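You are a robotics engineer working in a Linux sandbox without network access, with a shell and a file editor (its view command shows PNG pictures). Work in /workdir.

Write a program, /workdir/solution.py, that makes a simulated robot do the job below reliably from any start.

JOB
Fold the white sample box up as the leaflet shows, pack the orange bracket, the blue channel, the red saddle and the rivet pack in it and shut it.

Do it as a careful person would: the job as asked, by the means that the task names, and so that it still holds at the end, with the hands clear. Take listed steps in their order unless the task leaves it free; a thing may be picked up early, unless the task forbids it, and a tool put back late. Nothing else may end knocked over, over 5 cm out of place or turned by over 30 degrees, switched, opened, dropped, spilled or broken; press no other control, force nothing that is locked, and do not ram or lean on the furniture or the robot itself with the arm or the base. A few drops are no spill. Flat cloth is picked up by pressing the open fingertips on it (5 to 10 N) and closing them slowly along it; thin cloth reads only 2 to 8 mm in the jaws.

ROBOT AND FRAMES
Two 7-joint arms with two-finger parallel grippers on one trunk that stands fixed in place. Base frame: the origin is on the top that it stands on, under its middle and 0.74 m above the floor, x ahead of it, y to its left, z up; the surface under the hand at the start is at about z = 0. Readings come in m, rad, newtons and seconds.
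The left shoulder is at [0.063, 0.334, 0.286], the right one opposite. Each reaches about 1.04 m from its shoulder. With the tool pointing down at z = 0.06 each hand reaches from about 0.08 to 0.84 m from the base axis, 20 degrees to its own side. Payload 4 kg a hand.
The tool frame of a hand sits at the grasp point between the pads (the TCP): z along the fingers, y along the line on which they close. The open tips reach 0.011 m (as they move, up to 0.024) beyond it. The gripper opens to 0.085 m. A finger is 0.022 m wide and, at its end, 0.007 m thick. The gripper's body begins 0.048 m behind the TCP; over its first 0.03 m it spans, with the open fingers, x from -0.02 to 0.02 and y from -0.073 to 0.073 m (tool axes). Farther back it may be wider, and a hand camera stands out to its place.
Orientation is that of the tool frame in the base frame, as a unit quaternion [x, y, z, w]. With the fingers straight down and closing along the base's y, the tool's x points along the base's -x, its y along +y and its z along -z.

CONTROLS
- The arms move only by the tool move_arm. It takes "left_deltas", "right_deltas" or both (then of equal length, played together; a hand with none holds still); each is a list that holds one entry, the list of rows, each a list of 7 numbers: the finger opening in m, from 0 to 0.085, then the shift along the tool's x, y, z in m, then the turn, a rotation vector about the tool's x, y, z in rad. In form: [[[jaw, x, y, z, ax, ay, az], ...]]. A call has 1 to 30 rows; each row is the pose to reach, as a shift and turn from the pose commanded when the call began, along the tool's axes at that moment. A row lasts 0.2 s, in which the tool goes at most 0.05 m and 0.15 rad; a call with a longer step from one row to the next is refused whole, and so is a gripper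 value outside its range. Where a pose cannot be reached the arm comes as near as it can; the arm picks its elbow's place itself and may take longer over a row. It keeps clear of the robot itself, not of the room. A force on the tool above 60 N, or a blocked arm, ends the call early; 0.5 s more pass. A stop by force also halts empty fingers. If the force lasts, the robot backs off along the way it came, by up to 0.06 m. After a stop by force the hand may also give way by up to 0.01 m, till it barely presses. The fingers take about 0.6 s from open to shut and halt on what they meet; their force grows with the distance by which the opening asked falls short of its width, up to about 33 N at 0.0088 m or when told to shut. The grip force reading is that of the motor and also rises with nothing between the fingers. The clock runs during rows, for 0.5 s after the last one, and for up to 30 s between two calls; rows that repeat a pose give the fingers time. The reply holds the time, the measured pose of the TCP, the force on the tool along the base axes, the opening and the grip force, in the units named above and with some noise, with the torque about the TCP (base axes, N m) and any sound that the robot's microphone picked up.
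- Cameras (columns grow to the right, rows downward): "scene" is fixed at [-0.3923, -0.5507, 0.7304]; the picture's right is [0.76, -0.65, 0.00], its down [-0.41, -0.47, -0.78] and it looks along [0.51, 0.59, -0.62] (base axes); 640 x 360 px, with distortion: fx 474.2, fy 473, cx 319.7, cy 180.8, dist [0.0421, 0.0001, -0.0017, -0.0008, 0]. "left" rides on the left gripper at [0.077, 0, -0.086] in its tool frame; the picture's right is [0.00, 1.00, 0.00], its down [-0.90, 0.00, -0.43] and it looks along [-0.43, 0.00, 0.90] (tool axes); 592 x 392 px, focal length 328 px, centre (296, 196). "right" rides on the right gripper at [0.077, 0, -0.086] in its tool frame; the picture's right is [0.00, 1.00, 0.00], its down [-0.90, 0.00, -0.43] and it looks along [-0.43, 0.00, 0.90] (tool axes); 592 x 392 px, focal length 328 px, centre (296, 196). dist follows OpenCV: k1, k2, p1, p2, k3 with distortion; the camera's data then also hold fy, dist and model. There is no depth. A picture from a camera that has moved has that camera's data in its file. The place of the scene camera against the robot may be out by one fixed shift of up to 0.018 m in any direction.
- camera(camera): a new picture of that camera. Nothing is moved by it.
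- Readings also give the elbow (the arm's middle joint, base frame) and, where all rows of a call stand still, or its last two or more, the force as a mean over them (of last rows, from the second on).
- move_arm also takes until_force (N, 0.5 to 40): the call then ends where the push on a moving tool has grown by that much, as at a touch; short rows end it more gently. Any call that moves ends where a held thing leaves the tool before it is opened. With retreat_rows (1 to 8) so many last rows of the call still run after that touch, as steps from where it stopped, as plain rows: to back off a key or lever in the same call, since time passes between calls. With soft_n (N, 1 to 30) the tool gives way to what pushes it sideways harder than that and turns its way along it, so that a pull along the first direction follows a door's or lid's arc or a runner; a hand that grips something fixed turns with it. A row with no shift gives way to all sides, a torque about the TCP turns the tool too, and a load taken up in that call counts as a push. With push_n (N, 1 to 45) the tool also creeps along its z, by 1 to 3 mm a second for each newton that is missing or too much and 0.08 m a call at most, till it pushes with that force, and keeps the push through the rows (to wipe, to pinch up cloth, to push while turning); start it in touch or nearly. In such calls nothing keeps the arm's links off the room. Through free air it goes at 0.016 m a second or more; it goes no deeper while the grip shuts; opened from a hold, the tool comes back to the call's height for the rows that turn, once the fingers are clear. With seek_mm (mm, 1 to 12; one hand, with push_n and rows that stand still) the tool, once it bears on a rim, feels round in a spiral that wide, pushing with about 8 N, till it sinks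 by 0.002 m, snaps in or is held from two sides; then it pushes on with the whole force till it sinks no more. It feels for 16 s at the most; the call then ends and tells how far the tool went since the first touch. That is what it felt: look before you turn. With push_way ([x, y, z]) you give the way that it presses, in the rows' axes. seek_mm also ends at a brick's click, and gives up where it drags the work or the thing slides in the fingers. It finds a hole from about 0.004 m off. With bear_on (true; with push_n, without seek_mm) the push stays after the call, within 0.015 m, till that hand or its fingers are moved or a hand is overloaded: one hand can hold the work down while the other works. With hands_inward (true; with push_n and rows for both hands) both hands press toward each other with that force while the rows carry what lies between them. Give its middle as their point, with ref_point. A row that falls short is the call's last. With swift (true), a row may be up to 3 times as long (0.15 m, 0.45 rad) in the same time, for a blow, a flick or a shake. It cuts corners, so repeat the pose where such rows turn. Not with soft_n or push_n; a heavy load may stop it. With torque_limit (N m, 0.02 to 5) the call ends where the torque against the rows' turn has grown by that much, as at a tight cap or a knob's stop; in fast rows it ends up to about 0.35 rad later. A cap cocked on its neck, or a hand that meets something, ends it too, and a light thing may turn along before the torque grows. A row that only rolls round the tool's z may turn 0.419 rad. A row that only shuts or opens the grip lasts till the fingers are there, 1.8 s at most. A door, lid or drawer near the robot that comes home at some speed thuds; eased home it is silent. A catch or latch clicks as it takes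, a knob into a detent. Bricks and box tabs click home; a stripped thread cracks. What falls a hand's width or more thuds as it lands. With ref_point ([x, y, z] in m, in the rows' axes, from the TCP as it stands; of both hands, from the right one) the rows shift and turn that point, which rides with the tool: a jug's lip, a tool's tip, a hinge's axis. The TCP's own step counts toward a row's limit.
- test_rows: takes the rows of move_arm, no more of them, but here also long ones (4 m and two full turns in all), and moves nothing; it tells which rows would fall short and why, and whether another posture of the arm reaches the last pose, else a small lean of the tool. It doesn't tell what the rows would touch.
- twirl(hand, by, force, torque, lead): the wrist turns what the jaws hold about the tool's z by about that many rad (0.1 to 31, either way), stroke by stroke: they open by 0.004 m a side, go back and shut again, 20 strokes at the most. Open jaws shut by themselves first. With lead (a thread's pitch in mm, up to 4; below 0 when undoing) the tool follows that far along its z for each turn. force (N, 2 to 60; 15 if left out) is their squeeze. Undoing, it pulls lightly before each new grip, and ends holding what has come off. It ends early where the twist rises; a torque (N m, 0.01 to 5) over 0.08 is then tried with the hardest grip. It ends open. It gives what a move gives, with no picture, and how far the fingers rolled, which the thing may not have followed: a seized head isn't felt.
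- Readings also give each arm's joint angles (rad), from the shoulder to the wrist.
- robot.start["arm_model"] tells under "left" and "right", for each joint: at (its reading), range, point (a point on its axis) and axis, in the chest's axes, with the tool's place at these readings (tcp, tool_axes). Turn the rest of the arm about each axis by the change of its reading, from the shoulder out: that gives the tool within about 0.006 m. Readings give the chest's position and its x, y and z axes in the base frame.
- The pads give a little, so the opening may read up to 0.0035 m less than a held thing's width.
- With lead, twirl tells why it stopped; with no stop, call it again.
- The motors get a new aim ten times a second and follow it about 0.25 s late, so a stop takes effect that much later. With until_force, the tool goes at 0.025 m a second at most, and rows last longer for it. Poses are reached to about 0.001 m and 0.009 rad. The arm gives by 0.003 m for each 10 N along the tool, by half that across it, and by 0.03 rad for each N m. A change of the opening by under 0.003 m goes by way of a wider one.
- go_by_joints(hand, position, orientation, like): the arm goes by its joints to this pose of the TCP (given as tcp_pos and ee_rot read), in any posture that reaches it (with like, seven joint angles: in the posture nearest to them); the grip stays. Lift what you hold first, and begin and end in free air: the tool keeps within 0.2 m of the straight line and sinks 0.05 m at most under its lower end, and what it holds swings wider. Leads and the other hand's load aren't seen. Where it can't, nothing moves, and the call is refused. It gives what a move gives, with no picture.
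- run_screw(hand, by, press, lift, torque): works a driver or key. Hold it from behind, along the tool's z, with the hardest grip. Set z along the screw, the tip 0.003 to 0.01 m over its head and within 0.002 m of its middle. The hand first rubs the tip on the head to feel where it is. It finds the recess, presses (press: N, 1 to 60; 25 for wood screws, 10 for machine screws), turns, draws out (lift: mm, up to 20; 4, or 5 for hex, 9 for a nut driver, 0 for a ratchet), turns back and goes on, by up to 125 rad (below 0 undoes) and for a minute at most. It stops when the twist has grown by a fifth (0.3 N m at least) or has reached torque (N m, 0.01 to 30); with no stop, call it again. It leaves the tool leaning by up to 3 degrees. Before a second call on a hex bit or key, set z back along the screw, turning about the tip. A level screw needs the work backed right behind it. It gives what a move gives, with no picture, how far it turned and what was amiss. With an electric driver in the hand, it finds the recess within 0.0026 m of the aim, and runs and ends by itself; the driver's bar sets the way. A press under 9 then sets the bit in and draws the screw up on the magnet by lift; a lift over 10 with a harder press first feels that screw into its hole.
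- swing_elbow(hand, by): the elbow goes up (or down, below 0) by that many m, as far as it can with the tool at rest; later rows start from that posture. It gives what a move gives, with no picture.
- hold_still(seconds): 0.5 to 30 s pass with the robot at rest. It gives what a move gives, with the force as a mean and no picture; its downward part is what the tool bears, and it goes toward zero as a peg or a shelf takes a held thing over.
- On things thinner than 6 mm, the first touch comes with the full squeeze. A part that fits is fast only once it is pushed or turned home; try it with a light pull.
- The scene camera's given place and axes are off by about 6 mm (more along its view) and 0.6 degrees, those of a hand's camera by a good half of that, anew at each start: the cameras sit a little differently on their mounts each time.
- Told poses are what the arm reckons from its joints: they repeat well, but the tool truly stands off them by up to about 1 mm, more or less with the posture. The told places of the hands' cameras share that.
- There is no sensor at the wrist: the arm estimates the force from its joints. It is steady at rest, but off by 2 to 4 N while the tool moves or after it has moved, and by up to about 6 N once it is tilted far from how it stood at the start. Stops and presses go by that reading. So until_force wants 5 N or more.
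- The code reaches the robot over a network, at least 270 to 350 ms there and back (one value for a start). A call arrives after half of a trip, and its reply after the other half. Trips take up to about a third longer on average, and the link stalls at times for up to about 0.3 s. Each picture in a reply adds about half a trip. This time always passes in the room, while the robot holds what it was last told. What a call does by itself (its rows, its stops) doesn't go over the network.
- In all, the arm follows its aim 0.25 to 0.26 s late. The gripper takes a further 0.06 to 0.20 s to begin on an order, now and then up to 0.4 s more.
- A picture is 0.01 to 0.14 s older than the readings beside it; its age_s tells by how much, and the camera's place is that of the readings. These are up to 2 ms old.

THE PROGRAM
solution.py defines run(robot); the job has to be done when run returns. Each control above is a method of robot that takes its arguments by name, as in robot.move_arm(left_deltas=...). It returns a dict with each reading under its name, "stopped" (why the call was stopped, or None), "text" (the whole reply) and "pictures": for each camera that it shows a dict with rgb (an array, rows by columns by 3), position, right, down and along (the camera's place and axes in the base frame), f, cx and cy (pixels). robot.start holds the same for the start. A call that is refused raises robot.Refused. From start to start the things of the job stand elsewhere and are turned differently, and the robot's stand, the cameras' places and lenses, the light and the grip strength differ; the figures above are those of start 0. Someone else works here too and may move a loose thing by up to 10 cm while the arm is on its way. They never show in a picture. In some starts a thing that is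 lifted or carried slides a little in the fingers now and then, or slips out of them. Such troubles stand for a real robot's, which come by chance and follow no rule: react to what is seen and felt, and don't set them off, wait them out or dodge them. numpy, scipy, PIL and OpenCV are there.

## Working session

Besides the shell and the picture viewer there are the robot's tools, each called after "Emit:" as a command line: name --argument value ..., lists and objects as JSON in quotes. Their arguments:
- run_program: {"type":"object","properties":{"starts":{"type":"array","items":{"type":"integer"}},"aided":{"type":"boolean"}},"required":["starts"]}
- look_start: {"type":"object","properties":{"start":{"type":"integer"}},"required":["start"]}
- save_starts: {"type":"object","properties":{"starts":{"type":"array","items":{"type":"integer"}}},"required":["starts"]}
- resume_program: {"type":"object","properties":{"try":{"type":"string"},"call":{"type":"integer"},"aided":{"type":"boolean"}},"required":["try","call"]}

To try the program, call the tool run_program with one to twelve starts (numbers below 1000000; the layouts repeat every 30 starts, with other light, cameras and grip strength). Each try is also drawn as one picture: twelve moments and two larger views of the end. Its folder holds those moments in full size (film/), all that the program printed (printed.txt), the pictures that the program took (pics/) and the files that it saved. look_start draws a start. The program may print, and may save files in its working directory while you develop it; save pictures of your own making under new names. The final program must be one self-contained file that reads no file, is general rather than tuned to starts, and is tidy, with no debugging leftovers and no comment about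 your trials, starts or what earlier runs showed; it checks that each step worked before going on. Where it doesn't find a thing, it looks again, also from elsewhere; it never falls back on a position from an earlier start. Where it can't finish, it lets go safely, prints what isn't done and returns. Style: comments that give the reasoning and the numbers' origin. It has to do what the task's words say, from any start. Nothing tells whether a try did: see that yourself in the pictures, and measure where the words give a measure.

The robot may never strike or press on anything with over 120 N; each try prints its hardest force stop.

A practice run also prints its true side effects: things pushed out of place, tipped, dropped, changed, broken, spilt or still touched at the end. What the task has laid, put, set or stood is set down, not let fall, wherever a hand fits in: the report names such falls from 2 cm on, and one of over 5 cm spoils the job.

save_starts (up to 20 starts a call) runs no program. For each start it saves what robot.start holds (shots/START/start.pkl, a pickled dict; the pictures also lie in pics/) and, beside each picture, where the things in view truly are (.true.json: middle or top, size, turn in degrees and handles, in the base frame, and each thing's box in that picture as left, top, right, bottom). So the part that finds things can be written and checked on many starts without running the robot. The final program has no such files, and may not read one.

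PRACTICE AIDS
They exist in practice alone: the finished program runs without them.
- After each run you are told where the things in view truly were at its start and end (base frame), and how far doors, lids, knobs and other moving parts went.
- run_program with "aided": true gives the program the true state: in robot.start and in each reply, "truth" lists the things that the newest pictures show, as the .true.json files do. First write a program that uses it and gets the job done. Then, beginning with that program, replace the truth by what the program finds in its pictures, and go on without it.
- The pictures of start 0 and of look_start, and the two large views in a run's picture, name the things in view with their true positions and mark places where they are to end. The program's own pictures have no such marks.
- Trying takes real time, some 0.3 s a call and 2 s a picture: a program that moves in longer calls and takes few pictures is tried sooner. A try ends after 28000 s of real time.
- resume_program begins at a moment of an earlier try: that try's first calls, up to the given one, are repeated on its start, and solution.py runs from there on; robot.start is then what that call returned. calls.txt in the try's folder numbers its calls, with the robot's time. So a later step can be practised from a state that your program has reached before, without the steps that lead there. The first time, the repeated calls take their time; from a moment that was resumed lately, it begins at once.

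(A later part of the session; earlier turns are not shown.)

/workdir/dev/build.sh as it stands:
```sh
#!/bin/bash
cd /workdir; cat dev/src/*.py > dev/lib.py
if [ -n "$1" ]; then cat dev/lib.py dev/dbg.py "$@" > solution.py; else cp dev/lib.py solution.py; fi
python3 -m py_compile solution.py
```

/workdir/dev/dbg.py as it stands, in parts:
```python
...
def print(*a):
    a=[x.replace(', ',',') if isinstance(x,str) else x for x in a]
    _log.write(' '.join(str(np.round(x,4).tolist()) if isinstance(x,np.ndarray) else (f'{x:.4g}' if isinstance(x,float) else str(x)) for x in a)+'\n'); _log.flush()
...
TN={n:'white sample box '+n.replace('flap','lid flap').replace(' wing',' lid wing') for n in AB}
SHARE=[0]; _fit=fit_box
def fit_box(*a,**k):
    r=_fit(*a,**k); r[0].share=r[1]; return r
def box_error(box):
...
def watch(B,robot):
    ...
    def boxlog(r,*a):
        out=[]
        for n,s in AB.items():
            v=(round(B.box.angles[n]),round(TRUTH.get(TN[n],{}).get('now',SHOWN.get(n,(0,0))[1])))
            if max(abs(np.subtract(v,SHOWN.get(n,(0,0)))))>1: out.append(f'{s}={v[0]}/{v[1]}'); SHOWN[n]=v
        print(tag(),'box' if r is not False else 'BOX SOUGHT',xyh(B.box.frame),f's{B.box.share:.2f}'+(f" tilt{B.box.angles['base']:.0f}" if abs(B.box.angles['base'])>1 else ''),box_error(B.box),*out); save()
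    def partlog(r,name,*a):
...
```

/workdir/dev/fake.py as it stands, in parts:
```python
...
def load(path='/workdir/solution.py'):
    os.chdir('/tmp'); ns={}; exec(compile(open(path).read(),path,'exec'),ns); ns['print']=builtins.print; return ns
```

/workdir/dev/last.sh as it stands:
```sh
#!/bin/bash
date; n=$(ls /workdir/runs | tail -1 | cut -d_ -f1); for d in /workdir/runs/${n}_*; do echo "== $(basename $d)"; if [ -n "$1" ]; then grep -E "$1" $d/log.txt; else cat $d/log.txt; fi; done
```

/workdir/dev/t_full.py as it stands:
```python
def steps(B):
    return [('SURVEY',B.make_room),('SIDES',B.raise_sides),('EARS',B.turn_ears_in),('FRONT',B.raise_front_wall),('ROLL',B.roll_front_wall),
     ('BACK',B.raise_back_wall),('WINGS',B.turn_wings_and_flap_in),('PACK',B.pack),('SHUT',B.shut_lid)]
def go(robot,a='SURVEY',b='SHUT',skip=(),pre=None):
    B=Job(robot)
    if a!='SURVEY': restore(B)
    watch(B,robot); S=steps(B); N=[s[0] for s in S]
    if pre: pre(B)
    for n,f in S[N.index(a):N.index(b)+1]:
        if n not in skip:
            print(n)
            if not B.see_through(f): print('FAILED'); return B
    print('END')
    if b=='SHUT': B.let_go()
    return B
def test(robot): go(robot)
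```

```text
start 13: the program ran to its end; ended at 156 s after 43 calls; force stops 0; side effects: none; picture: runs/072_start13/film.png
truly, at the start (base frame, m): white sample box middle [0.126, 0.162, 0.002], turned -100.0 degrees; orange bracket middle [0.198, 0.414, 0.014], turned 155.0 degrees; white sample box inside top [0.128, 0.162, 0.003], turned -100.0 degrees; blue channel middle [0.366, 0.438, 0.012], turned 152.0 degrees; red saddle middle [0.11, -0.024, 0.012], turned -12.0 degrees; rivet pack middle [0.183, 0.541, 0.012], turned -50.0 degrees; leaflet middle [0.496, 0.138, 0.133], turned -85.0 degrees; duct tape middle [0.54, 0.67, 0.024], turned -90.0 degrees; white sample box lid flap middle [0.344, 0.123, 0.002], turned to 0.0 degrees (shut 90.0, open 0.0); white sample box right lid wing middle [0.26, 0.031, 0.002], turned to 0.0 degrees (shut 90.0, open 0.0); white sample box lid middle [0.276, 0.136, 0.002], turned to -0.0 degrees (shut 90.0, open 0.0); white sample box right back ear middle [0.183, 0.035, 0.002], turned to 0.0 degrees (shut 90.0, open 0.0); white sample box back wall middle [0.204, 0.149, 0.002], turned to -0.0 degrees (shut 90.0, open 0.0); white sample box left lid wing middle [0.297, 0.24, 0.002], turned to 0.0 degrees (shut 90.0, open 0.0); white sample box left back ear middle [0.223, 0.263, 0.002], turned to 0.0 degrees (shut 90.0, open 0.0); white sample box right side middle [0.106, 0.048, 0.002], turned to 0.0 degrees (shut 90.0, open 0.0)
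truly, at the end (base frame, m): white sample box middle [0.126, 0.162, 0.002], turned -100.0 degrees; orange bracket middle [0.198, 0.414, 0.014], turned 155.0 degrees; white sample box inside top [0.128, 0.162, 0.003], turned -100.0 degrees; blue channel middle [0.366, 0.438, 0.012], turned 152.0 degrees; rivet pack middle [0.183, 0.541, 0.012], turned -50.0 degrees; white sample box right lid wing middle [0.26, 0.031, 0.002], turned to 0.0 degrees (shut 90.0, open 0.0); white sample box left lid wing middle [0.297, 0.24, 0.002], turned to 0.0 degrees (shut 90.0, open 0.0); white sample box left back ear middle [0.223, 0.263, 0.002], turned to 0.0 degrees (shut 90.0, open 0.0); white sample box right back ear middle [0.183, 0.035, 0.002], turned to 0.0 degrees (shut 90.0, open 0.0); white sample box lid middle [0.276, 0.136, 0.002], turned to -0.0 degrees (shut 90.0, open 0.0); white sample box lid flap middle [0.344, 0.123, 0.002], turned to 0.0 degrees (shut 90.0, open 0.0); white sample box back wall middle [0.204, 0.149, 0.002], turned to -0.0 degrees (shut 90.0, open 0.0); white sample box left side middle [0.146, 0.277, 0.002], turned to 0.0 degrees (shut 90.0, open 0.0); white sample box right side middle [0.106, 0.048, 0.002], turned to 0.0 degrees (shut 90.0, open 0.0); leaflet middle [0.496, 0.138, 0.133], turned -85.0 degrees; white sample box left front ear middle [0.068, 0.29, 0.002], turned to 0.0 degrees (shut 90.0, open 0.0)
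truly, parts that move: white sample box lid flap turns from 90 (shut) to 0 (open) degrees: 0 at the start, 0 to 0 on the way, 0 at the end; white sample box right lid wing turns from 90 (shut) to 0 (open) degrees: 0 at the start, 0 to 0 on the way, 0 at the end; white sample box lid turns from 90 (shut) to 0 (open) degrees: -0 at the start, -0 to -0 on the way, -0 at the end; white sample box right back ear turns from 90 (shut) to 0 (open) degrees: 0 at the start, 0 to 0 on the way, 0 at the end; white sample box back wall turns from 90 (shut) to 0 (open) degrees: -0 at the start, -0 to -0 on the way, -0 at the end; white sample box left lid wing turns from 90 (shut) to 0 (open) degrees: 0 at the start, 0 to 0 on the way, 0 at the end; white sample box left back ear turns from 90 (shut) to 0 (open) degrees: 0 at the start, 0 to 0 on the way, 0 at the end; white sample box right side turns from 90 (shut) to 0 (open) degrees: 0 at the start, 0 to 0 on the way, 0 at the end

start 15: the program ran to its end; ended at 236 s after 75 calls; force stops 0; side effects: none; picture: runs/072_start15/film.png
truly, at the start (base frame, m): white sample box middle [0.101, -0.171, 0.002], turned 157.0 degrees; orange bracket middle [0.415, 0.139, 0.014], turned 71.0 degrees; white sample box inside top [0.101, -0.172, 0.003], turned 157.0 degrees; red saddle middle [0.176, -0.368, 0.012], turned -13.0 degrees; rivet pack middle [0.211, 0.147, 0.012], turned 24.0 degrees; leaflet middle [0.452, -0.193, 0.133], turned -76.0 degrees; duct tape middle [0.54, 0.37, 0.024], turned -90.0 degrees; white sample box inner wall middle [0.149, -0.056, 0.002], turned to 0.0 degrees (shut 90.0, open 0.0); white sample box left front ear middle [0.239, -0.142, 0.002], turned to 0.0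 degrees (shut 90.0, open 0.0); white sample box wall top middle [0.141, -0.077, 0.002], turned to -0.0 degrees (shut 90.0, open 0.0)
truly, at the end (base frame, m): white sample box middle [0.101, -0.171, 0.002], turned 157.0 degrees; white sample box inside top [0.101, -0.172, 0.003], turned 157.0 degrees; red saddle middle [0.212, -0.379, 0.012], turned -13.0 degrees; rivet pack middle [0.307, 0.196, 0.012], turned 22.0 degrees; white sample box left front ear middle [0.239, -0.142, 0.002], turned to 0.0 degrees (shut 90.0, open 0.0); white sample box inner wall middle [0.149, -0.056, 0.002], turned to 0.0 degrees (shut 90.0, open 0.0); white sample box wall top middle [0.141, -0.077, 0.002], turned to -0.0 degrees (shut 90.0, open 0.0); white sample box left side middle [0.209, -0.216, 0.002], turned to 0.0 degrees (shut 90.0, open 0.0); white sample box front wall middle [0.132, -0.098, 0.002], turned to -0.0 degrees (shut 90.0, open 0.0); white sample box left back ear middle [0.178, -0.288, 0.002], turned to 0.0 degrees (shut 90.0, open 0.0); leaflet middle [0.452, -0.193, 0.133], turned -76.0 degrees; white sample box left lid wing middle [0.139, -0.355, 0.002], turned to 0.0 degrees (shut 90.0, open 0.0); white sample box right front ear middle [0.025, -0.052, 0.002], turned to 0.0 degrees (shut 90.0, open 0.0); white sample box back wall middle [0.071, -0.243, 0.002], turned to -0.0 degrees (shut 90.0, open 0.0); white sample box right side middle [-0.006, -0.126, 0.002], turned to 0.0 degrees (shut 90.0, open 0.0); white sample box lid middle [0.043, -0.311, 0.002], turned to 0.0 degrees (shut 90.0, open 0.0)
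truly, parts that move: white sample box inner wall turns from 90 (shut) to 0 (open) degrees: 0 at the start, 0 to 0 on the way, 0 at the end; white sample box left front ear turns from 90 (shut) to 0 (open) degrees: 0 at the start, 0 to 0 on the way, 0 at the end; white sample box wall top turns from 90 (shut) to 0 (open) degrees: -0 at the start, -0 to -0 on the way, -0 at the end; white sample box left side turns from 90 (shut) to 0 (open) degrees: 0 at the start, 0 to 0 on the way, 0 at the end; white sample box left back ear turns from 90 (shut) to 0 (open) degrees: 0 at the start, 0 to 0 on the way, 0 at the end; white sample box front wall turns from 90 (shut) to 0 (open) degrees: -0 at the start, -0 to -0 on the way, -0 at the end; white sample box left lid wing turns from 90 (shut) to 0 (open) degrees: 0 at the start, 0 to 0 on the way, 0 at the end; white sample box back wall turns from 90 (shut) to 0 (open) degrees: -0 at the start, -0 to -0 on the way, -0 at the end

start 16: the program ran to its end; ended at 188 s after 59 calls; force stops 0; side effects: none; picture: runs/072_start16/film.png
truly, at the start (base frame, m): white sample box middle [0.19, 0.05, 0.002], turned 92.0 degrees; orange bracket middle [0.282, -0.323, 0.014], turned 170.0 degrees; white sample box inside top [0.188, 0.05, 0.003], turned 92.0 degrees; blue channel middle [0.252, -0.218, 0.012], turned 64.0 degrees; red saddle middle [0.082, 0.204, 0.012], turned -58.0 degrees; rivet pack middle [0.02, -0.232, 0.012], turned -70.0 degrees; white sample box inner wall middle [0.314, 0.055, 0.002], turned to 0.0 degrees (shut 90.0, open 0.0); white sample box wall top middle [0.291, 0.054, 0.002], turned to -0.0 degrees (shut 90.0, open 0.0); white sample box front wall middle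 [0.269, 0.053, 0.002], turned to -0.0 degrees (shut 90.0, open 0.0); white sample box left front ear middle [0.274, -0.062, 0.002], turned to 0.0 degrees (shut 90.0, open 0.0); white sample box right front ear middle [0.265, 0.169, 0.002], turned to 0.0 degrees (shut 90.0, open 0.0)
truly, at the end (base frame, m): white sample box middle [0.19, 0.05, 0.002], turned 92.0 degrees; orange bracket middle [0.282, -0.323, 0.014], turned 170.0 degrees; white sample box inside top [0.188, 0.05, 0.003], turned 92.0 degrees; blue channel middle [0.213, -0.283, 0.012], turned 62.0 degrees; red saddle middle [0.181, 0.292, 0.012], turned -58.0 degrees; rivet pack middle [0.02, -0.232, 0.012], turned -70.0 degrees; white sample box right back ear middle [0.107, 0.163, 0.002], turned to 0.0 degrees (shut 90.0, open 0.0); white sample box right front ear middle [0.265, 0.169, 0.002], turned to 0.0 degrees (shut 90.0, open 0.0); white sample box right lid wing middle [0.031, 0.15, 0.002], turned to 0.0 degrees (shut 90.0, open 0.0); white sample box right side middle [0.185, 0.167, 0.002], turned to 0.0 degrees (shut 90.0, open 0.0); white sample box back wall middle [0.111, 0.047, 0.002], turned to -0.0 degrees (shut 90.0, open 0.0); white sample box inner wall middle [0.314, 0.055, 0.002], turned to 0.0 degrees (shut 90.0, open 0.0); white sample box wall top middle [0.291, 0.054, 0.002], turned to -0.0 degrees (shut 90.0, open 0.0); white sample box lid middle [0.038, 0.045, 0.002], turned to -0.0 degrees (shut 90.0, open 0.0); white sample box front wall middle [0.269, 0.053, 0.002], turned to -0.0 degrees (shut 90.0, open 0.0); white sample box lid flap middle [-0.031, 0.042, 0.002], turned to 0.0 degrees (shut 90.0, open 0.0)
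truly, parts that move: white sample box inner wall turns from 90 (shut) to 0 (open) degrees: 0 at the start, 0 to 0 on the way, 0 at the end; white sample box wall top turns from 90 (shut) to 0 (open) degrees: -0 at the start, -0 to -0 on the way, -0 at the end; white sample box front wall turns from 90 (shut) to 0 (open) degrees: -0 at the start, -0 to -0 on the way, -0 at the end; white sample box left front ear turns from 90 (shut) to 0 (open) degrees: 0 at the start, 0 to 0 on the way, 0 at the end; white sample box right front ear turns from 90 (shut) to 0 (open) degrees: 0 at the start, 0 to 0 on the way, 0 at the end; white sample box back wall turns from 90 (shut) to 0 (open) degrees: -0 at the start, -0 to -0 on the way, -0 at the end; white sample box lid turns from 90 (shut) to 0 (open) degrees: -0 at the start, -0 to -0 on the way, -0 at the end; white sample box left back ear turns from 90 (shut) to 0 (open) degrees: 0 at the start, 0 to 0 on the way, 0 at the end

start 19: the program ran to its end; ended at 173 s after 58 calls; force stops 0; side effects: none; picture: runs/072_start19/film.png
truly, at the start (base frame, m): white sample box middle [0.143, 0.038, 0.002], turned -106.0 degrees; orange bracket middle [0.188, 0.302, 0.014], turned 139.0 degrees; white sample box inside top [0.144, 0.038, 0.003], turned -106.0 degrees; blue channel middle [0.191, 0.194, 0.012], turned 10.0 degrees; red saddle middle [0.208, -0.191, 0.012], turned 135.0 degrees; rivet pack middle [0.003, 0.233, 0.012], turned 17.0 degrees; leaflet middle [0.495, 0.032, 0.133], turned -86.0 degrees; duct tape middle [0.54, 0.47, 0.024], turned -90.0 degrees; white sample box lid flap middle [0.355, -0.024, 0.002], turned to 0.0 degrees (shut 90.0, open 0.0); white sample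 box left lid wing middle [0.321, 0.097, 0.002], turned to 0.0 degrees (shut 90.0, open 0.0); white sample box lid middle [0.289, -0.005, 0.002], turned to -0.0 degrees (shut 90.0, open 0.0); white sample box back wall middle [0.218, 0.016, 0.002], turned to -0.0 degrees (shut 90.0, open 0.0); white sample box left back ear middle [0.25, 0.128, 0.002], turned to 0.0 degrees (shut 90.0, open 0.0); white sample box right lid wing middle [0.261, -0.107, 0.002], turned to 0.0 degrees (shut 90.0, open 0.0); white sample box right back ear middle [0.185, -0.095, 0.002], turned to 0.0 degrees (shut 90.0, open 0.0); white sample box left side middle [0.175, 0.15, 0.002], turned to 0.0 degrees (shut 90.0, open 0.0)
truly, at the end (base frame, m): white sample box middle [0.143, 0.038, 0.002], turned -106.0 degrees; orange bracket middle [0.188, 0.302, 0.014], turned 139.0 degrees; white sample box inside top [0.144, 0.038, 0.003], turned -106.0 degrees; blue channel middle [0.277, 0.293, 0.012], turned 10.0 degrees; red saddle middle [0.275, -0.252, 0.012], turned 136.0 degrees; rivet pack middle [0.003, 0.233, 0.012], turned 17.0 degrees; white sample box right lid wing middle [0.261, -0.107, 0.002], turned to 0.0 degrees (shut 90.0, open 0.0); white sample box left lid wing middle [0.321, 0.097, 0.002], turned to 0.0 degrees (shut 90.0, open 0.0); white sample box left back ear middle [0.25, 0.128, 0.002], turned to 0.0 degrees (shut 90.0, open 0.0); white sample box right back ear middle [0.185, -0.095, 0.002], turned to 0.0 degrees (shut 90.0, open 0.0); white sample box lid middle [0.289, -0.005, 0.002], turned to -0.0 degrees (shut 90.0, open 0.0); white sample box lid flap middle [0.355, -0.024, 0.002], turned to 0.0 degrees (shut 90.0, open 0.0); white sample box left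 side middle [0.175, 0.15, 0.002], turned to 0.0 degrees (shut 90.0, open 0.0); white sample box back wall middle [0.218, 0.016, 0.002], turned to -0.0 degrees (shut 90.0, open 0.0); white sample box right side middle [0.11, -0.073, 0.002], turned to 0.0 degrees (shut 90.0, open 0.0); leaflet middle [0.495, 0.032, 0.133], turned -86.0 degrees
truly, parts that move: white sample box lid flap turns from 90 (shut) to 0 (open) degrees: 0 at the start, 0 to 0 on the way, 0 at the end; white sample box left lid wing turns from 90 (shut) to 0 (open) degrees: 0 at the start, 0 to 0 on the way, 0 at the end; white sample box lid turns from 90 (shut) to 0 (open) degrees: -0 at the start, -0 to -0 on the way, -0 at the end; white sample box back wall turns from 90 (shut) to 0 (open) degrees: -0 at the start, -0 to -0 on the way, -0 at the end; white sample box left back ear turns from 90 (shut) to 0 (open) degrees: 0 at the start, 0 to 0 on the way, 0 at the end; white sample box right lid wing turns from 90 (shut) to 0 (open) degrees: 0 at the start, 0 to 0 on the way, 0 at the end; white sample box right back ear turns from 90 (shut) to 0 (open) degrees: 0 at the start, 0 to 0 on the way, 0 at the end; white sample box left side turns from 90 (shut) to 0 (open) degrees: 0 at the start, 0 to 0 on the way, 0 at the end

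start 21: the program ran to its end; ended at 246 s after 84 calls; force stops 0; side effects: none; picture: runs/072_start21/film.png
truly, at the start (base frame, m): white sample box middle [0.16, 0.093, 0.002], turned 70.0 degrees; orange bracket middle [0.187, -0.194, 0.014], turned -172.0 degrees; white sample box inside top [0.158, 0.094, 0.003], turned 70.0 degrees; blue channel middle [0.103, -0.145, 0.012], turned 146.0 degrees; red saddle middle [0.21, 0.373, 0.012], turned 45.0 degrees; rivet pack middle [0.009, -0.14, 0.012], turned -45.0 degrees; white sample box right front ear middle [0.275, 0.175, 0.002], turned to 0.0 degrees (shut 90.0, open 0.0); white sample box inner wall middle [0.276, 0.051, 0.002], turned to 0.0 degrees (shut 90.0, open 0.0); white sample box wall top middle [0.255, 0.059, 0.002], turned to -0.0 degrees (shut 90.0, open 0.0); white sample box left front ear middle [0.195, -0.043, 0.002], turned to 0.0 degrees (shut 90.0, open 0.0); white sample box front wall middle [0.234, 0.067, 0.002], turned to -0.0 degrees (shut 90.0, open 0.0); white sample box right side middle [0.2, 0.203, 0.002], turned to 0.0 degrees (shut 90.0, open 0.0)
truly, at the end (base frame, m): white sample box middle [0.16, 0.093, 0.002], turned 70.0 degrees; orange bracket middle [0.243, 0.292, 0.014], turned 120.0 degrees; white sample box inside top [0.158, 0.094, 0.003], turned 70.0 degrees; red saddle middle [0.21, 0.373, 0.012], turned 45.0 degrees; rivet pack middle [0.212, -0.283, 0.012], turned -41.0 degrees; white sample box right side middle [0.2, 0.203, 0.002], turned to 0.0 degrees (shut 90.0, open 0.0); white sample box right front ear middle [0.275, 0.175, 0.002], turned to 0.0 degrees (shut 90.0, open 0.0); white sample box inner wall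 middle [0.276, 0.051, 0.002], turned to 0.0 degrees (shut 90.0, open 0.0); white sample box right back ear middle [0.126, 0.229, 0.002], turned to 0.0 degrees (shut 90.0, open 0.0); white sample box wall top middle [0.255, 0.059, 0.002], turned to -0.0 degrees (shut 90.0, open 0.0); white sample box front wall middle [0.234, 0.067, 0.002], turned to -0.0 degrees (shut 90.0, open 0.0); white sample box back wall middle [0.086, 0.12, 0.002], turned to -0.0 degrees (shut 90.0, open 0.0); white sample box right lid wing middle [0.051, 0.246, 0.002], turned to 0.0 degrees (shut 90.0, open 0.0); white sample box lid middle [0.017, 0.146, 0.002], turned to -0.0 degrees (shut 90.0, open 0.0); white sample box left front ear middle [0.195, -0.043, 0.002], turned to 0.0 degrees (shut 90.0, open 0.0); white sample box left side middle [0.12, -0.016, 0.002], turned to 0.0 degrees (shut 90.0, open 0.0)
truly, parts that move: white sample box right front ear turns from 90 (shut) to 0 (open) degrees: 0 at the start, 0 to 0 on the way, 0 at the end; white sample box inner wall turns from 90 (shut) to 0 (open) degrees: 0 at the start, 0 to 0 on the way, 0 at the end; white sample box wall top turns from 90 (shut) to 0 (open) degrees: -0 at the start, -0 to -0 on the way, -0 at the end; white sample box left front ear turns from 90 (shut) to 0 (open) degrees: 0 at the start, 0 to 0 on the way, 0 at the end; white sample box front wall turns from 90 (shut) to 0 (open) degrees: -0 at the start, -0 to -0 on the way, -0 at the end; white sample box right side turns from 90 (shut) to 0 (open) degrees: 0 at the start, 0 to 0 on the way, 0 at the end; white sample box back wall turns from 90 (shut) to 0 (open) degrees: -0 at the start, -0 to -0 on the way, -0 at the end; white sample box lid turns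 from 90 (shut) to 0 (open) degrees: -0 at the start, -0 to -0 on the way, -0 at the end

start 28: the program ran to its end; ended at 230 s after 72 calls; force stops 0; side effects: none; picture: runs/072_start28/film.png
truly, at the start (base frame, m): white sample box middle [0.168, 0.119, 0.002], turned 101.0 degrees; orange bracket middle [0.172, -0.196, 0.014], turned 100.0 degrees; white sample box inside top [0.166, 0.118, 0.003], turned 101.0 degrees; blue channel middle [0.194, -0.077, 0.012], turned 142.0 degrees; red saddle middle [0.155, 0.316, 0.012], turned 87.0 degrees; rivet pack middle [0.065, -0.177, 0.012], turned 23.0 degrees; white sample box left front ear middle [0.269, 0.02, 0.002], turned to 0.0 degrees (shut 90.0, open 0.0); white sample box inner wall middle [0.289, 0.143, 0.002], turned to 0.0 degrees (shut 90.0, open 0.0); white sample box left side middle [0.19, 0.005, 0.002], turned to 0.0 degrees (shut 90.0, open 0.0); white sample box wall top middle [0.267, 0.138, 0.002], turned to -0.0 degrees (shut 90.0, open 0.0); white sample box right front ear middle [0.224, 0.248, 0.002], turned to 0.0 degrees (shut 90.0, open 0.0); white sample box front wall middle [0.245, 0.134, 0.002], turned to -0.0 degrees (shut 90.0, open 0.0); white sample box left back ear middle [0.114, -0.01, 0.002], turned to 0.0 degrees (shut 90.0, open 0.0)
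truly, at the end (base frame, m): white sample box middle [0.168, 0.119, 0.002], turned 101.0 degrees; orange bracket middle [0.179, -0.285, 0.014], turned 99.0 degrees; white sample box inside top [0.166, 0.118, 0.003], turned 101.0 degrees; red saddle middle [0.155, 0.316, 0.012], turned 87.0 degrees; white sample box right lid wing middle [-0.005, 0.193, 0.002], turned to 0.0 degrees (shut 90.0, open 0.0); white sample box right front ear middle [0.224, 0.248, 0.002], turned to 0.0 degrees (shut 90.0, open 0.0); white sample box right back ear middle [0.069, 0.217, 0.002], turned to 0.0 degrees (shut 90.0, open 0.0); white sample box right side middle [0.145, 0.233, 0.002], turned to 0.0 degrees (shut 90.0, open 0.0); white sample box inner wall middle [0.289, 0.143, 0.002], turned to 0.0 degrees (shut 90.0, open 0.0); white sample box wall top middle [0.267, 0.138, 0.002], turned to -0.0 degrees (shut 90.0, open 0.0); white sample box lid middle [0.018, 0.089, 0.002], turned to -0.0 degrees (shut 90.0, open 0.0); white sample box front wall middle [0.245, 0.134, 0.002], turned to -0.0 degrees (shut 90.0, open 0.0); white sample box lid flap middle [-0.049, 0.076, 0.002], turned to 0.0 degrees (shut 90.0, open 0.0); white sample box back wall middle [0.09, 0.103, 0.002], turned to -0.0 degrees (shut 90.0, open 0.0); white sample box left lid wing middle [0.036, -0.015, 0.002], turned to 0.0 degrees (shut 90.0, open 0.0); white sample box left front ear middle [0.269, 0.02, 0.002], turned to 0.0 degrees (shut 90.0, open 0.0)
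truly, parts that move: white sample box left front ear turns from 90 (shut) to 0 (open) degrees: 0 at the start, 0 to 0 on the way, 0 at the end; white sample box inner wall turns from 90 (shut) to 0 (open) degrees: 0 at the start, 0 to 0 on the way, 0 at the end; white sample box left side turns from 90 (shut) to 0 (open) degrees: 0 at the start, 0 to 0 on the way, 0 at the end; white sample box wall top turns from 90 (shut) to 0 (open) degrees: -0 at the start, -0 to -0 on the way, -0 at the end; white sample box right front ear turns from 90 (shut) to 0 (open) degrees: 0 at the start, 0 to 0 on the way, 0 at the end; white sample box front wall turns from 90 (shut) to 0 (open) degrees: -0 at the start, -0 to -0 on the way, -0 at the end; white sample box left back ear turns from 90 (shut) to 0 (open) degrees: 0 at the start, 0 to 0 on the way, 0 at the end; white sample box back wall turns from 90 (shut) to 0 (open) degrees: -0 at the start, -0 to -0 on the way, -0 at the end
```

```bash
cd /workdir && tail -8 runs/072_start7/log.txt; echo; cat runs/072_start13/log.txt | head -8;  echo; cat runs/072_start1/log.txt | head -14; python3 -m pyflakes dev/lib.py 2>&1 | head
```

```text
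  File "solution.py",line 1526,in settle
  File "solution.py",line 1485,in shift
  File "solution.py",line 1438,in push
  File "solution.py",line 1403,in approach
  File "solution.py",line 1891,in g
  File "solution.py",line 1901,in boxlog
AttributeError: 'Box' object has no attribute 'share'


SURVEY
#26 t111 blu 367,436,152 e[1,-2] 0 
#26 t111 ora 197,414,157 e[-1,0] 2 
#26 t111 riv 180,542,-47 e[-3,1] 3 
#26 t111 red 110,-23,79 e[0,1] 1 
#26 t111 box 126,163,-10 s0.96 e-0.3+0.4+0.0
#29 t123 red 110,-23,78 e[0,1] -0 
#38 t143 red 181,-284,79 e[1,0] 0 

SURVEY
#26 t84 blu 174,-283,65 e[1,3] -2 
#26 t84 ora 211,-195,158 e[0,0] -0 
#26 t84 riv 2,-183,-167 e[0,0] -2 
#26 t84 red 79,242,37 e[0,0] -1 
#26 t84 box 210,-2,-167 s0.97 e-0.8-0.5-0.1
#30 t104 riv 3,-182,-165 e[1,1] 0 
   holds False 0.055 0.0432
Broke off a try: the rivet pack is not properly between the fingers
   holds False 0.055 0.0432
#37 t116 riv -20,-238,-179 e[0,1] -1 
#42 t134 red 79,242,38 e[0,0] 0 
#51 t154 red 180,292,37 e[0,0] 0 
#56 t172 ora 211,-194,160 e[0,1] 2 
python3.13: No module named pyflakes
```

```bash
cd /workdir && sed -i "s/r=_fit(\*a,\*\*k); r\[0\].share=r\[1\]; return r/r=_fit(*a,**k); SHARES[r[0].frame.tobytes()]=r[1]; return r/; s/^SHARE=\[0\]/SHARES={}/; s/{B.box.share:.2f}/{SHARES.get(B.box.frame.tobytes(),0):.2f}/" dev/dbg.py && cat dev/src/47_parts.py && dev/last.sh "Broke|holds|SOUGHT|Trouble|plan|\] [a-z]" ; cat v/pics.py
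```

```text
# ---------------------------------------------------------------- the parts and the table

def block(x, y, z):
    return list(itertools.product(x, y, z))


class Part:
    """A part in its own frame: origin on the table under its middle, x along its length."""

    def __init__(self, hues, corners, grips, slot):
        self.hues = hues                        # the range of its median hue, in degrees
        self.corners = MM * np.array(corners)   # their convex hull is its outline
        self.grips = grips                      # best first: closing direction (degrees), middle (y), width (mm)
        self.slot = slot * MM                   # its place across the box
        far = np.abs(self.corners).max(0) - 0.005
        self.balls = np.array([[*p, 0.005] for p in block(
            np.linspace(-far[0], far[0], 7), np.linspace(-far[1], far[1], 4), (0.008, far[2]))])


# In the order of packing: the channel is best taken by its long sides, so it goes in while
# there is room beside it. The slots leave 10 mm between the parts, and keep red and orange apart.
PARTS = {
    "blue channel": Part((205, 240), block((-30, 30), (-15, 15), (0, 24)),
                         [(90, 0, 30), (0, 9, 60), (0, -9, 60)], -23),
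    "orange bracket": Part((5.5, 21), block((-25, 25), (-16, 16), (0, 2.5)) + block((-25, 25), (13.5, 16), (28,)),
                           [(0, 8, 50), (90, 14.7, 2.5)], 62),
    "rivet pack": Part((36, 56), block((-27.5, 27.5), (-17, 17), (0, 24)), [(0, 0, 55), (90, 0, 34)], 19),
    "red saddle": Part((-8, 5.5), block((-28, 28), (-15, 15), (0, 2.5)) + block((-13.5, 13.5), (-15, 15), (24,)),
                       [(0, 0, 27), (90, 0, 30)], -63)}

COMPASS = np.transpose([cosd(np.arange(24) * 15), sind(np.arange(24) * 15)])


def blobs(view, part):
    """The patches of a part's colour and size: each one's rough place, and its extent all round.

    An extent does not count where the robot or the picture's border may have cut it short.
    """
    low, high = part.hues
    # The table has a hue of 26 and a saturation of up to 0.52; the parts have 0.4 under a sheen.
    vivid = view.colour > np.interp(np.abs(view.hue - 26), (6, 12, 60), (0.58, 0.37, 0.4))
    mask = vivid & (view.hue > low - 6) & (view.hue < high + 6)
    count, labels, stats, middles = cv2.connectedComponentsWithStats(
        cv2.morphologyEx(np.uint8(mask), cv2.MORPH_OPEN, np.ones((3, 3))))
    for k in range(1, count):
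        place = view.place(middles[k], 0.012)
        scale = (place - view.camera[:3, 3]) @ view.camera[:3, 2] / view.focal
        if stats[k, cv2.CC_STAT_AREA] > 80 and 0.018 < scale * np.sqrt(stats[k, cv2.CC_STAT_AREA]) < 0.07 \
                and low < np.median(view.hue[labels == k]) <= high:
            pixels = np.argwhere(labels == k)[:, ::-1]
            ends = pixels[(pixels @ COMPASS.T).argmax(0)]
            yield view, place, (ends * COMPASS).sum(1) + 0.7, sample(view.clear, ends[:, None] + 3 * COMPASS).min(1) > 0.9


def find_part(views, name, box):
    """The frame at which a part's outline agrees with the pictures, or None."""
    part = PARTS[name]
    patches = [patch for view in views for patch in blobs(view, part)]
    groups = [[p for p in patches if np.linalg.norm(p[1] - patch[1]) < 0.03] for patch in patches]
    groups = [(sum(p[3].sum() for p in group), group) for group in groups]
    for _, group in sorted((g for g in groups if g[0] >= 15), key=lambda g: -g[0]):
        floor = CARD * MM * PANELS["base"].covers(apply(np.linalg.inv(box.frame), [group[0][1]]))[0]

        def misses(x):
            corners = apply(raised(on_table(x[0] * MM, x[1] * MM, x[2]), floor), part.corners)
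            return np.concatenate([((view.pixels(corners) @ COMPASS.T).max(0) - extent)[counts]
                                   for view, _, extent, counts in group])

        fit = min((least_squares(misses, [*group[0][1][:2] / MM, degrees], loss="soft_l1", max_nfev=20)
                   for degrees in range(20, 360, 60)), key=lambda fit: fit.cost)
        if np.median(np.abs(fit.fun)) < 4:
            return raised(on_table(fit.x[0] * MM, fit.x[1] * MM, fit.x[2]), floor)
    return None


def distances(mask):
    """For each cell of the map, how far it is to the nearest marked one."""
    return cv2.distanceTransform(np.uint8(~mask), cv2.DIST_L2, 5) * CELL


class Ground:
    """Where the table is bare, and what stands on it besides the things of the job."""

    def __init__(self, views, box, parts):
        table = table_map(views)
        flat = apply(np.linalg.inv(box.frame), MAP.reshape(-1, 3))
        ours = distances(on_blank(flat).reshape(MAP_SIZE)) < 0.01
        for frame in parts:
            ours |= np.linalg.norm(MAP - frame[:3, 3], axis=2) < 0.05
        top = np.zeros(MAP_SIZE, np.uint8)
        seen = cv2.erode(np.uint8(table > 0.5), np.ones((7, 7)))
        cv2.fillConvexPoly(top, cv2.convexHull(np.argwhere(seen)[:, ::-1]), 1)
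        strange = cv2.morphologyEx(np.uint8((table < -0.9) & ~ours) * top, cv2.MORPH_OPEN, np.ones((5, 5))) > 0
        self.ends = MAP[top > 0][:, 1].min(), MAP[top > 0][:, 1].max()
        self.free = distances(strange)
        self.bare = distances(cv2.medianBlur(np.uint8((table < 0.2) & ~ours | (top == 0)), 5) > 0)
        # Anything strange is taken to be shaped like the leaflet, a board that leans away from the
        # robot at 54 degrees and is 0.27 m high. It may also stand unseen behind the mast: one
        # huge ball keeps the arms in front of that slope.
        balls = [[-0.06 - 5 * sind(54), 0, -5 * cosd(54), 5]]
        for column, marks in zip(MAP.transpose(1, 0, 2)[::7], (strange & (MAP[..., 0] > 0)).T[::7]):
            for x, y, _ in column[marks][:50:7]:
                balls.append([x, y, min((x - column[marks][0, 0]) * 1.38, 0.27) - 0.025, 0.02])
        self.balls = np.array(balls)


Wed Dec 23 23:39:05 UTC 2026
== 072_start0
   holds False 0.055 0.0431
Broke off a try: the rivet pack is not properly between the fingers
   holds False 0.055 0.0431
   [90 move_arm] stopped in row 13 (left hand): the force on the tool changed by as much as was asked; the commanded pose now lies on the row's line,as far along as the tool got
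== 072_start1
   holds False 0.055 0.0432
Broke off a try: the rivet pack is not properly between the fingers
   holds False 0.055 0.0432
== 072_start12
== 072_start13
== 072_start15
   [52 move_arm] stopped in row 9 (right hand): the held thing left the tool; the commanded pose is now the measured one
Broke off a try: stopped in row 9 (right hand): the held thing left the tool; the commanded pose is now the measured one
   holds False 0.055 0.0433
== 072_start16
== 072_start19
== 072_start2
== 072_start21
   holds False 0.05 0.0385
Broke off a try: the orange bracket is not properly between the fingers
   holds False 0.05 0.0385
== 072_start28
   plan l ease 0.59 w311 h60
== 072_start4
   [35 move_arm] stopped in row 13 (left hand): the force on the tool changed by as much as was asked; the commanded pose now lies on the row's line,as far along as the tool got
== 072_start7
import sys; sys.path.insert(0,'/workdir/dev')
from off import *
P={x[0]:x for x in pickle.load(open(f'/workdir/runs/{sys.argv[1]}/pics.pkl','rb'))}; ims=[]
ns=list(map(int,sys.argv[2:])) or list(P)
for n in ns:
    x=P[n]; im=cv2.resize(np.ascontiguousarray(x[2]['rgb'][:,:,::-1]),(592,392)); im=np.uint8(255*(im/255)**0.7); cv2.putText(im,f'{n} {x[1]}',(5,25),0,.8,(0,255,255),2); ims.append(im)
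sheet(ims,int(os.environ.get('N',2)),float(os.environ.get('K',1)))
```

```bash
cd /workdir && for s in 0 15 21; do echo == $s; grep -v File runs/072_start$s/log.txt; done; python3 - <<'E'
import pickle,numpy as np
for s,rng in ((1,range(30,37)),(15,range(48,55)),(21,range(0,0))):
    C=pickle.load(open(f'runs/072_start{s}/calls.pkl','rb'))
    for n,name,kw,r in C:
        if n in rng:
            h='right' if 'right_deltas' in kw else 'left'
            print(s,n,name,h,len(kw.get(h+'_deltas',[[]])[0]),np.round(kw[h+'_deltas'][0][-1],3) if name=='move_arm' else '',r[h+'_tcp_pos'],r[h+'_ee_rot'],r[h+'_width'],r[h+'_grip_force'],r[h+'_ft_force'])
E
python3 v/pics.py 072_start1 30 37
```

```text
== 0
SURVEY
#30 t111 blu 178,88,68 e[-1,0] 0 
#30 t111 ora 4,171,27 e[0,1] -0 
#30 t111 riv 394,47,-177 e[-1,1] 3 
#30 t111 red 191,-322,-155 e[0,1] 0 
#30 t111 box 117,-159,-12 s0.96 e-0.0+0.6-0.1
#34 t133 ora 3,171,25 e[-1,1] -2 
#43 t154 ora 212,292,29 e[0,0] 1 
#47 t166 blu 178,89,67 e[-1,1] -1 
#56 t185 blu 339,228,-42 e[-1,0] 0 
#61 t203 red 191,-323,-155 e[0,0] 0 
#70 t223 red 180,-413,135 e[-1,-1] -1 
#74 t235 riv 395,46,1 e[0,0] 1 
   holds False 0.055 0.0431
Broke off a try: the rivet pack is not properly between the fingers
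   holds False 0.055 0.0431
#81 t247 riv 312,25,2 e[0,0] 1 
#85 t259 riv 313,25,-0 e[1,0] -1 
   [90 move_arm] stopped in row 13 (left hand): the force on the tool changed by as much as was asked; the commanded pose now lies on the row's line,as far along as the tool got
#94 t280 riv 341,325,2 e[1,1] -0 
,line 1854,in run
AttributeError: 'Box' object has no attribute 'share'

== 15
SURVEY
#30 t116 blu 203,242,-79 
#30 t116 ora 417,140,69 e[2,1] -2 
#30 t116 riv 211,148,23 e[0,1] -1 
#30 t116 red 176,-367,-103 e[0,1] 0 
#30 t116 box 102,-170,-113 s0.95 e-1.0+0.7-0.3
#33 t134 red 176,-369,-104 e[0,-1] -1 
#42 t153 red 212,-380,-103 e[0,-1] -0 
#48 t166 riv 212,146,-158 e[1,-1] -2 
   [52 move_arm] stopped in row 9 (right hand): the held thing left the tool; the commanded pose is now the measured one
Broke off a try: stopped in row 9 (right hand): the held thing left the tool; the commanded pose is now the measured one
   holds False 0.055 0.0433
#56 t180 riv 212,145,-158 e[1,-1] -1 
#60 t195 riv 213,146,24 e[2,0] 1 
#69 t213 riv 309,196,23 e[2,0] 1 
,line 1854,in run
AttributeError: 'Box' object has no attribute 'share'

== 21
SURVEY
#26 t99 blu 104,-147,-33 e[1,-2] 1 
#26 t99 ora 188,-194,-173 e[1,0] -1 
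#26 t99 riv 11,-142,139 e[2,-2] 4 
#26 t99 red 210,372,-45 e[0,-1] 0 
#26 t99 box 161,92,160 s0.98 e-1.9+0.4+0.2
#30 t116 riv 9,-140,-46 e[0,0] -1 
#39 t136 riv 212,-284,139 e[0,-1] 0 
#44 t149 blu 103,-146,-34 e[0,-1] -0 
#53 t169 blu 213,-380,36 e[0,0] 0 
#58 t186 ora 187,-196,-172 e[0,-2] 0 
   holds False 0.05 0.0385
Broke off a try: the orange bracket is not properly between the fingers
   holds False 0.05 0.0385
#65 t199 ora 273,-218,-171 e[0,-2] 1 
#69 t206 ora 274,-217,-173 e[1,-1] -1 
#78 t229 ora 244,293,121 e[1,1] 1 
,line 1854,in run
AttributeError: 'Box' object has no attribute 'share'

1 31 move_arm left 5 [ 0.067  0.001  0.002  0.045  0.     0.    -0.035] [0.0022, -0.1822, 0.0746] [0.607, 0.794, 0.0, 0.0] 0.0672 0.1 [-0.8, 1.2, 0.2]
1 32 move_arm left 9 [0.067 0.    0.    0.049 0.    0.    0.   ] [0.0024, -0.1816, 0.0256] [0.607, 0.794, 0.0, 0.0] 0.0672 0.2 [1.0, 2.6, -0.1]
1 33 move_arm left 3 [0.043 0.    0.    0.    0.    0.    0.   ] [0.0025, -0.1817, 0.0259] [0.607, 0.794, 0.0, 0.0] 0.0432 0.1 [0.3, 2.0, -0.4]
1 34 move_arm left 3 [0.063 0.    0.    0.    0.    0.    0.   ] [0.0025, -0.1818, 0.0259] [0.607, 0.794, 0.0, 0.0] 0.0632 0.0 [0.2, 2.3, -0.6]
1 35 move_arm left 4 [ 0.063  0.     0.    -0.094  0.     0.     0.   ] [0.0032, -0.182, 0.1201] [0.607, 0.795, 0.0, 0.0] 0.0632 0.1 [-0.8, 0.7, -1.7]
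1 36 move_arm left 3 [0.067 0.    0.    0.    0.    0.    0.   ] [0.0032, -0.182, 0.1198] [0.607, 0.794, 0.0, 0.0] 0.0672 0.0 [-1.0, 0.3, -1.3]
15 49 move_arm right 5 [ 0.067  0.002 -0.     0.045  0.     0.     0.016] [0.2118, 0.146, 0.0749] [0.832, -0.555, 0.001, 0.0] 0.0671 0.0 [0.4, 1.3, 0.6]
15 50 move_arm right 9 [ 0.067 -0.     0.     0.049  0.     0.     0.   ] [0.2117, 0.1467, 0.0262] [0.832, -0.555, 0.002, -0.001] 0.0671 0.0 [0.4, 1.7, -1.2]
15 51 move_arm right 3 [ 0.043 -0.     0.     0.     0.     0.     0.   ] [0.2117, 0.1467, 0.0264] [0.832, -0.555, 0.002, -0.001] 0.0554 30.5 [0.0, 1.3, -0.4]
15 52 move_arm right 12 [ 0.043 -0.01  -0.108 -0.036  0.     0.    -0.016] [0.2456, 0.1649, 0.062] [0.833, -0.553, 0.002, -0.002] 0.0433 0.0 [-1.2, 0.8, -0.3]
15 53 move_arm right 3 [ 0.063 -0.     0.     0.     0.    -0.    -0.   ] [0.2447, 0.1657, 0.062] [0.834, -0.552, 0.001, -0.001] 0.0632 0.1 [-0.4, 2.6, 0.0]
15 54 move_arm right 3 [ 0.063 -0.     0.    -0.058  0.    -0.    -0.   ] [0.2444, 0.1647, 0.1204] [0.834, -0.552, 0.001, -0.002] 0.0632 0.2 [-0.9, 1.0, -0.1]
```

View /workdir/v/a.png

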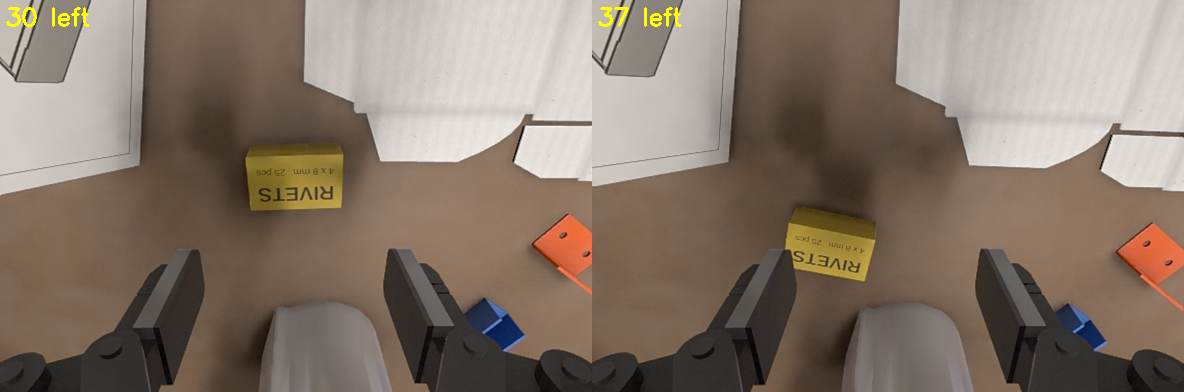

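```bash
cd /workdir && dev/build.sh dev/t_full.py && grep -n "SHARES" dev/dbg.py | cut -c1-150
```

```text
61:SHARES={}; _fit=fit_box
63:    r=_fit(*a,**k); SHARES[r[0].frame.tobytes()]=r[1]; return r
92:        print(tag(),'box' if r is not False else 'BOX SOUGHT',xyh(B.box.frame),f's{SHARES.get(B.box.frame.tobytes(),0):.2f}'+(f" tilt{B.box.angles[
```

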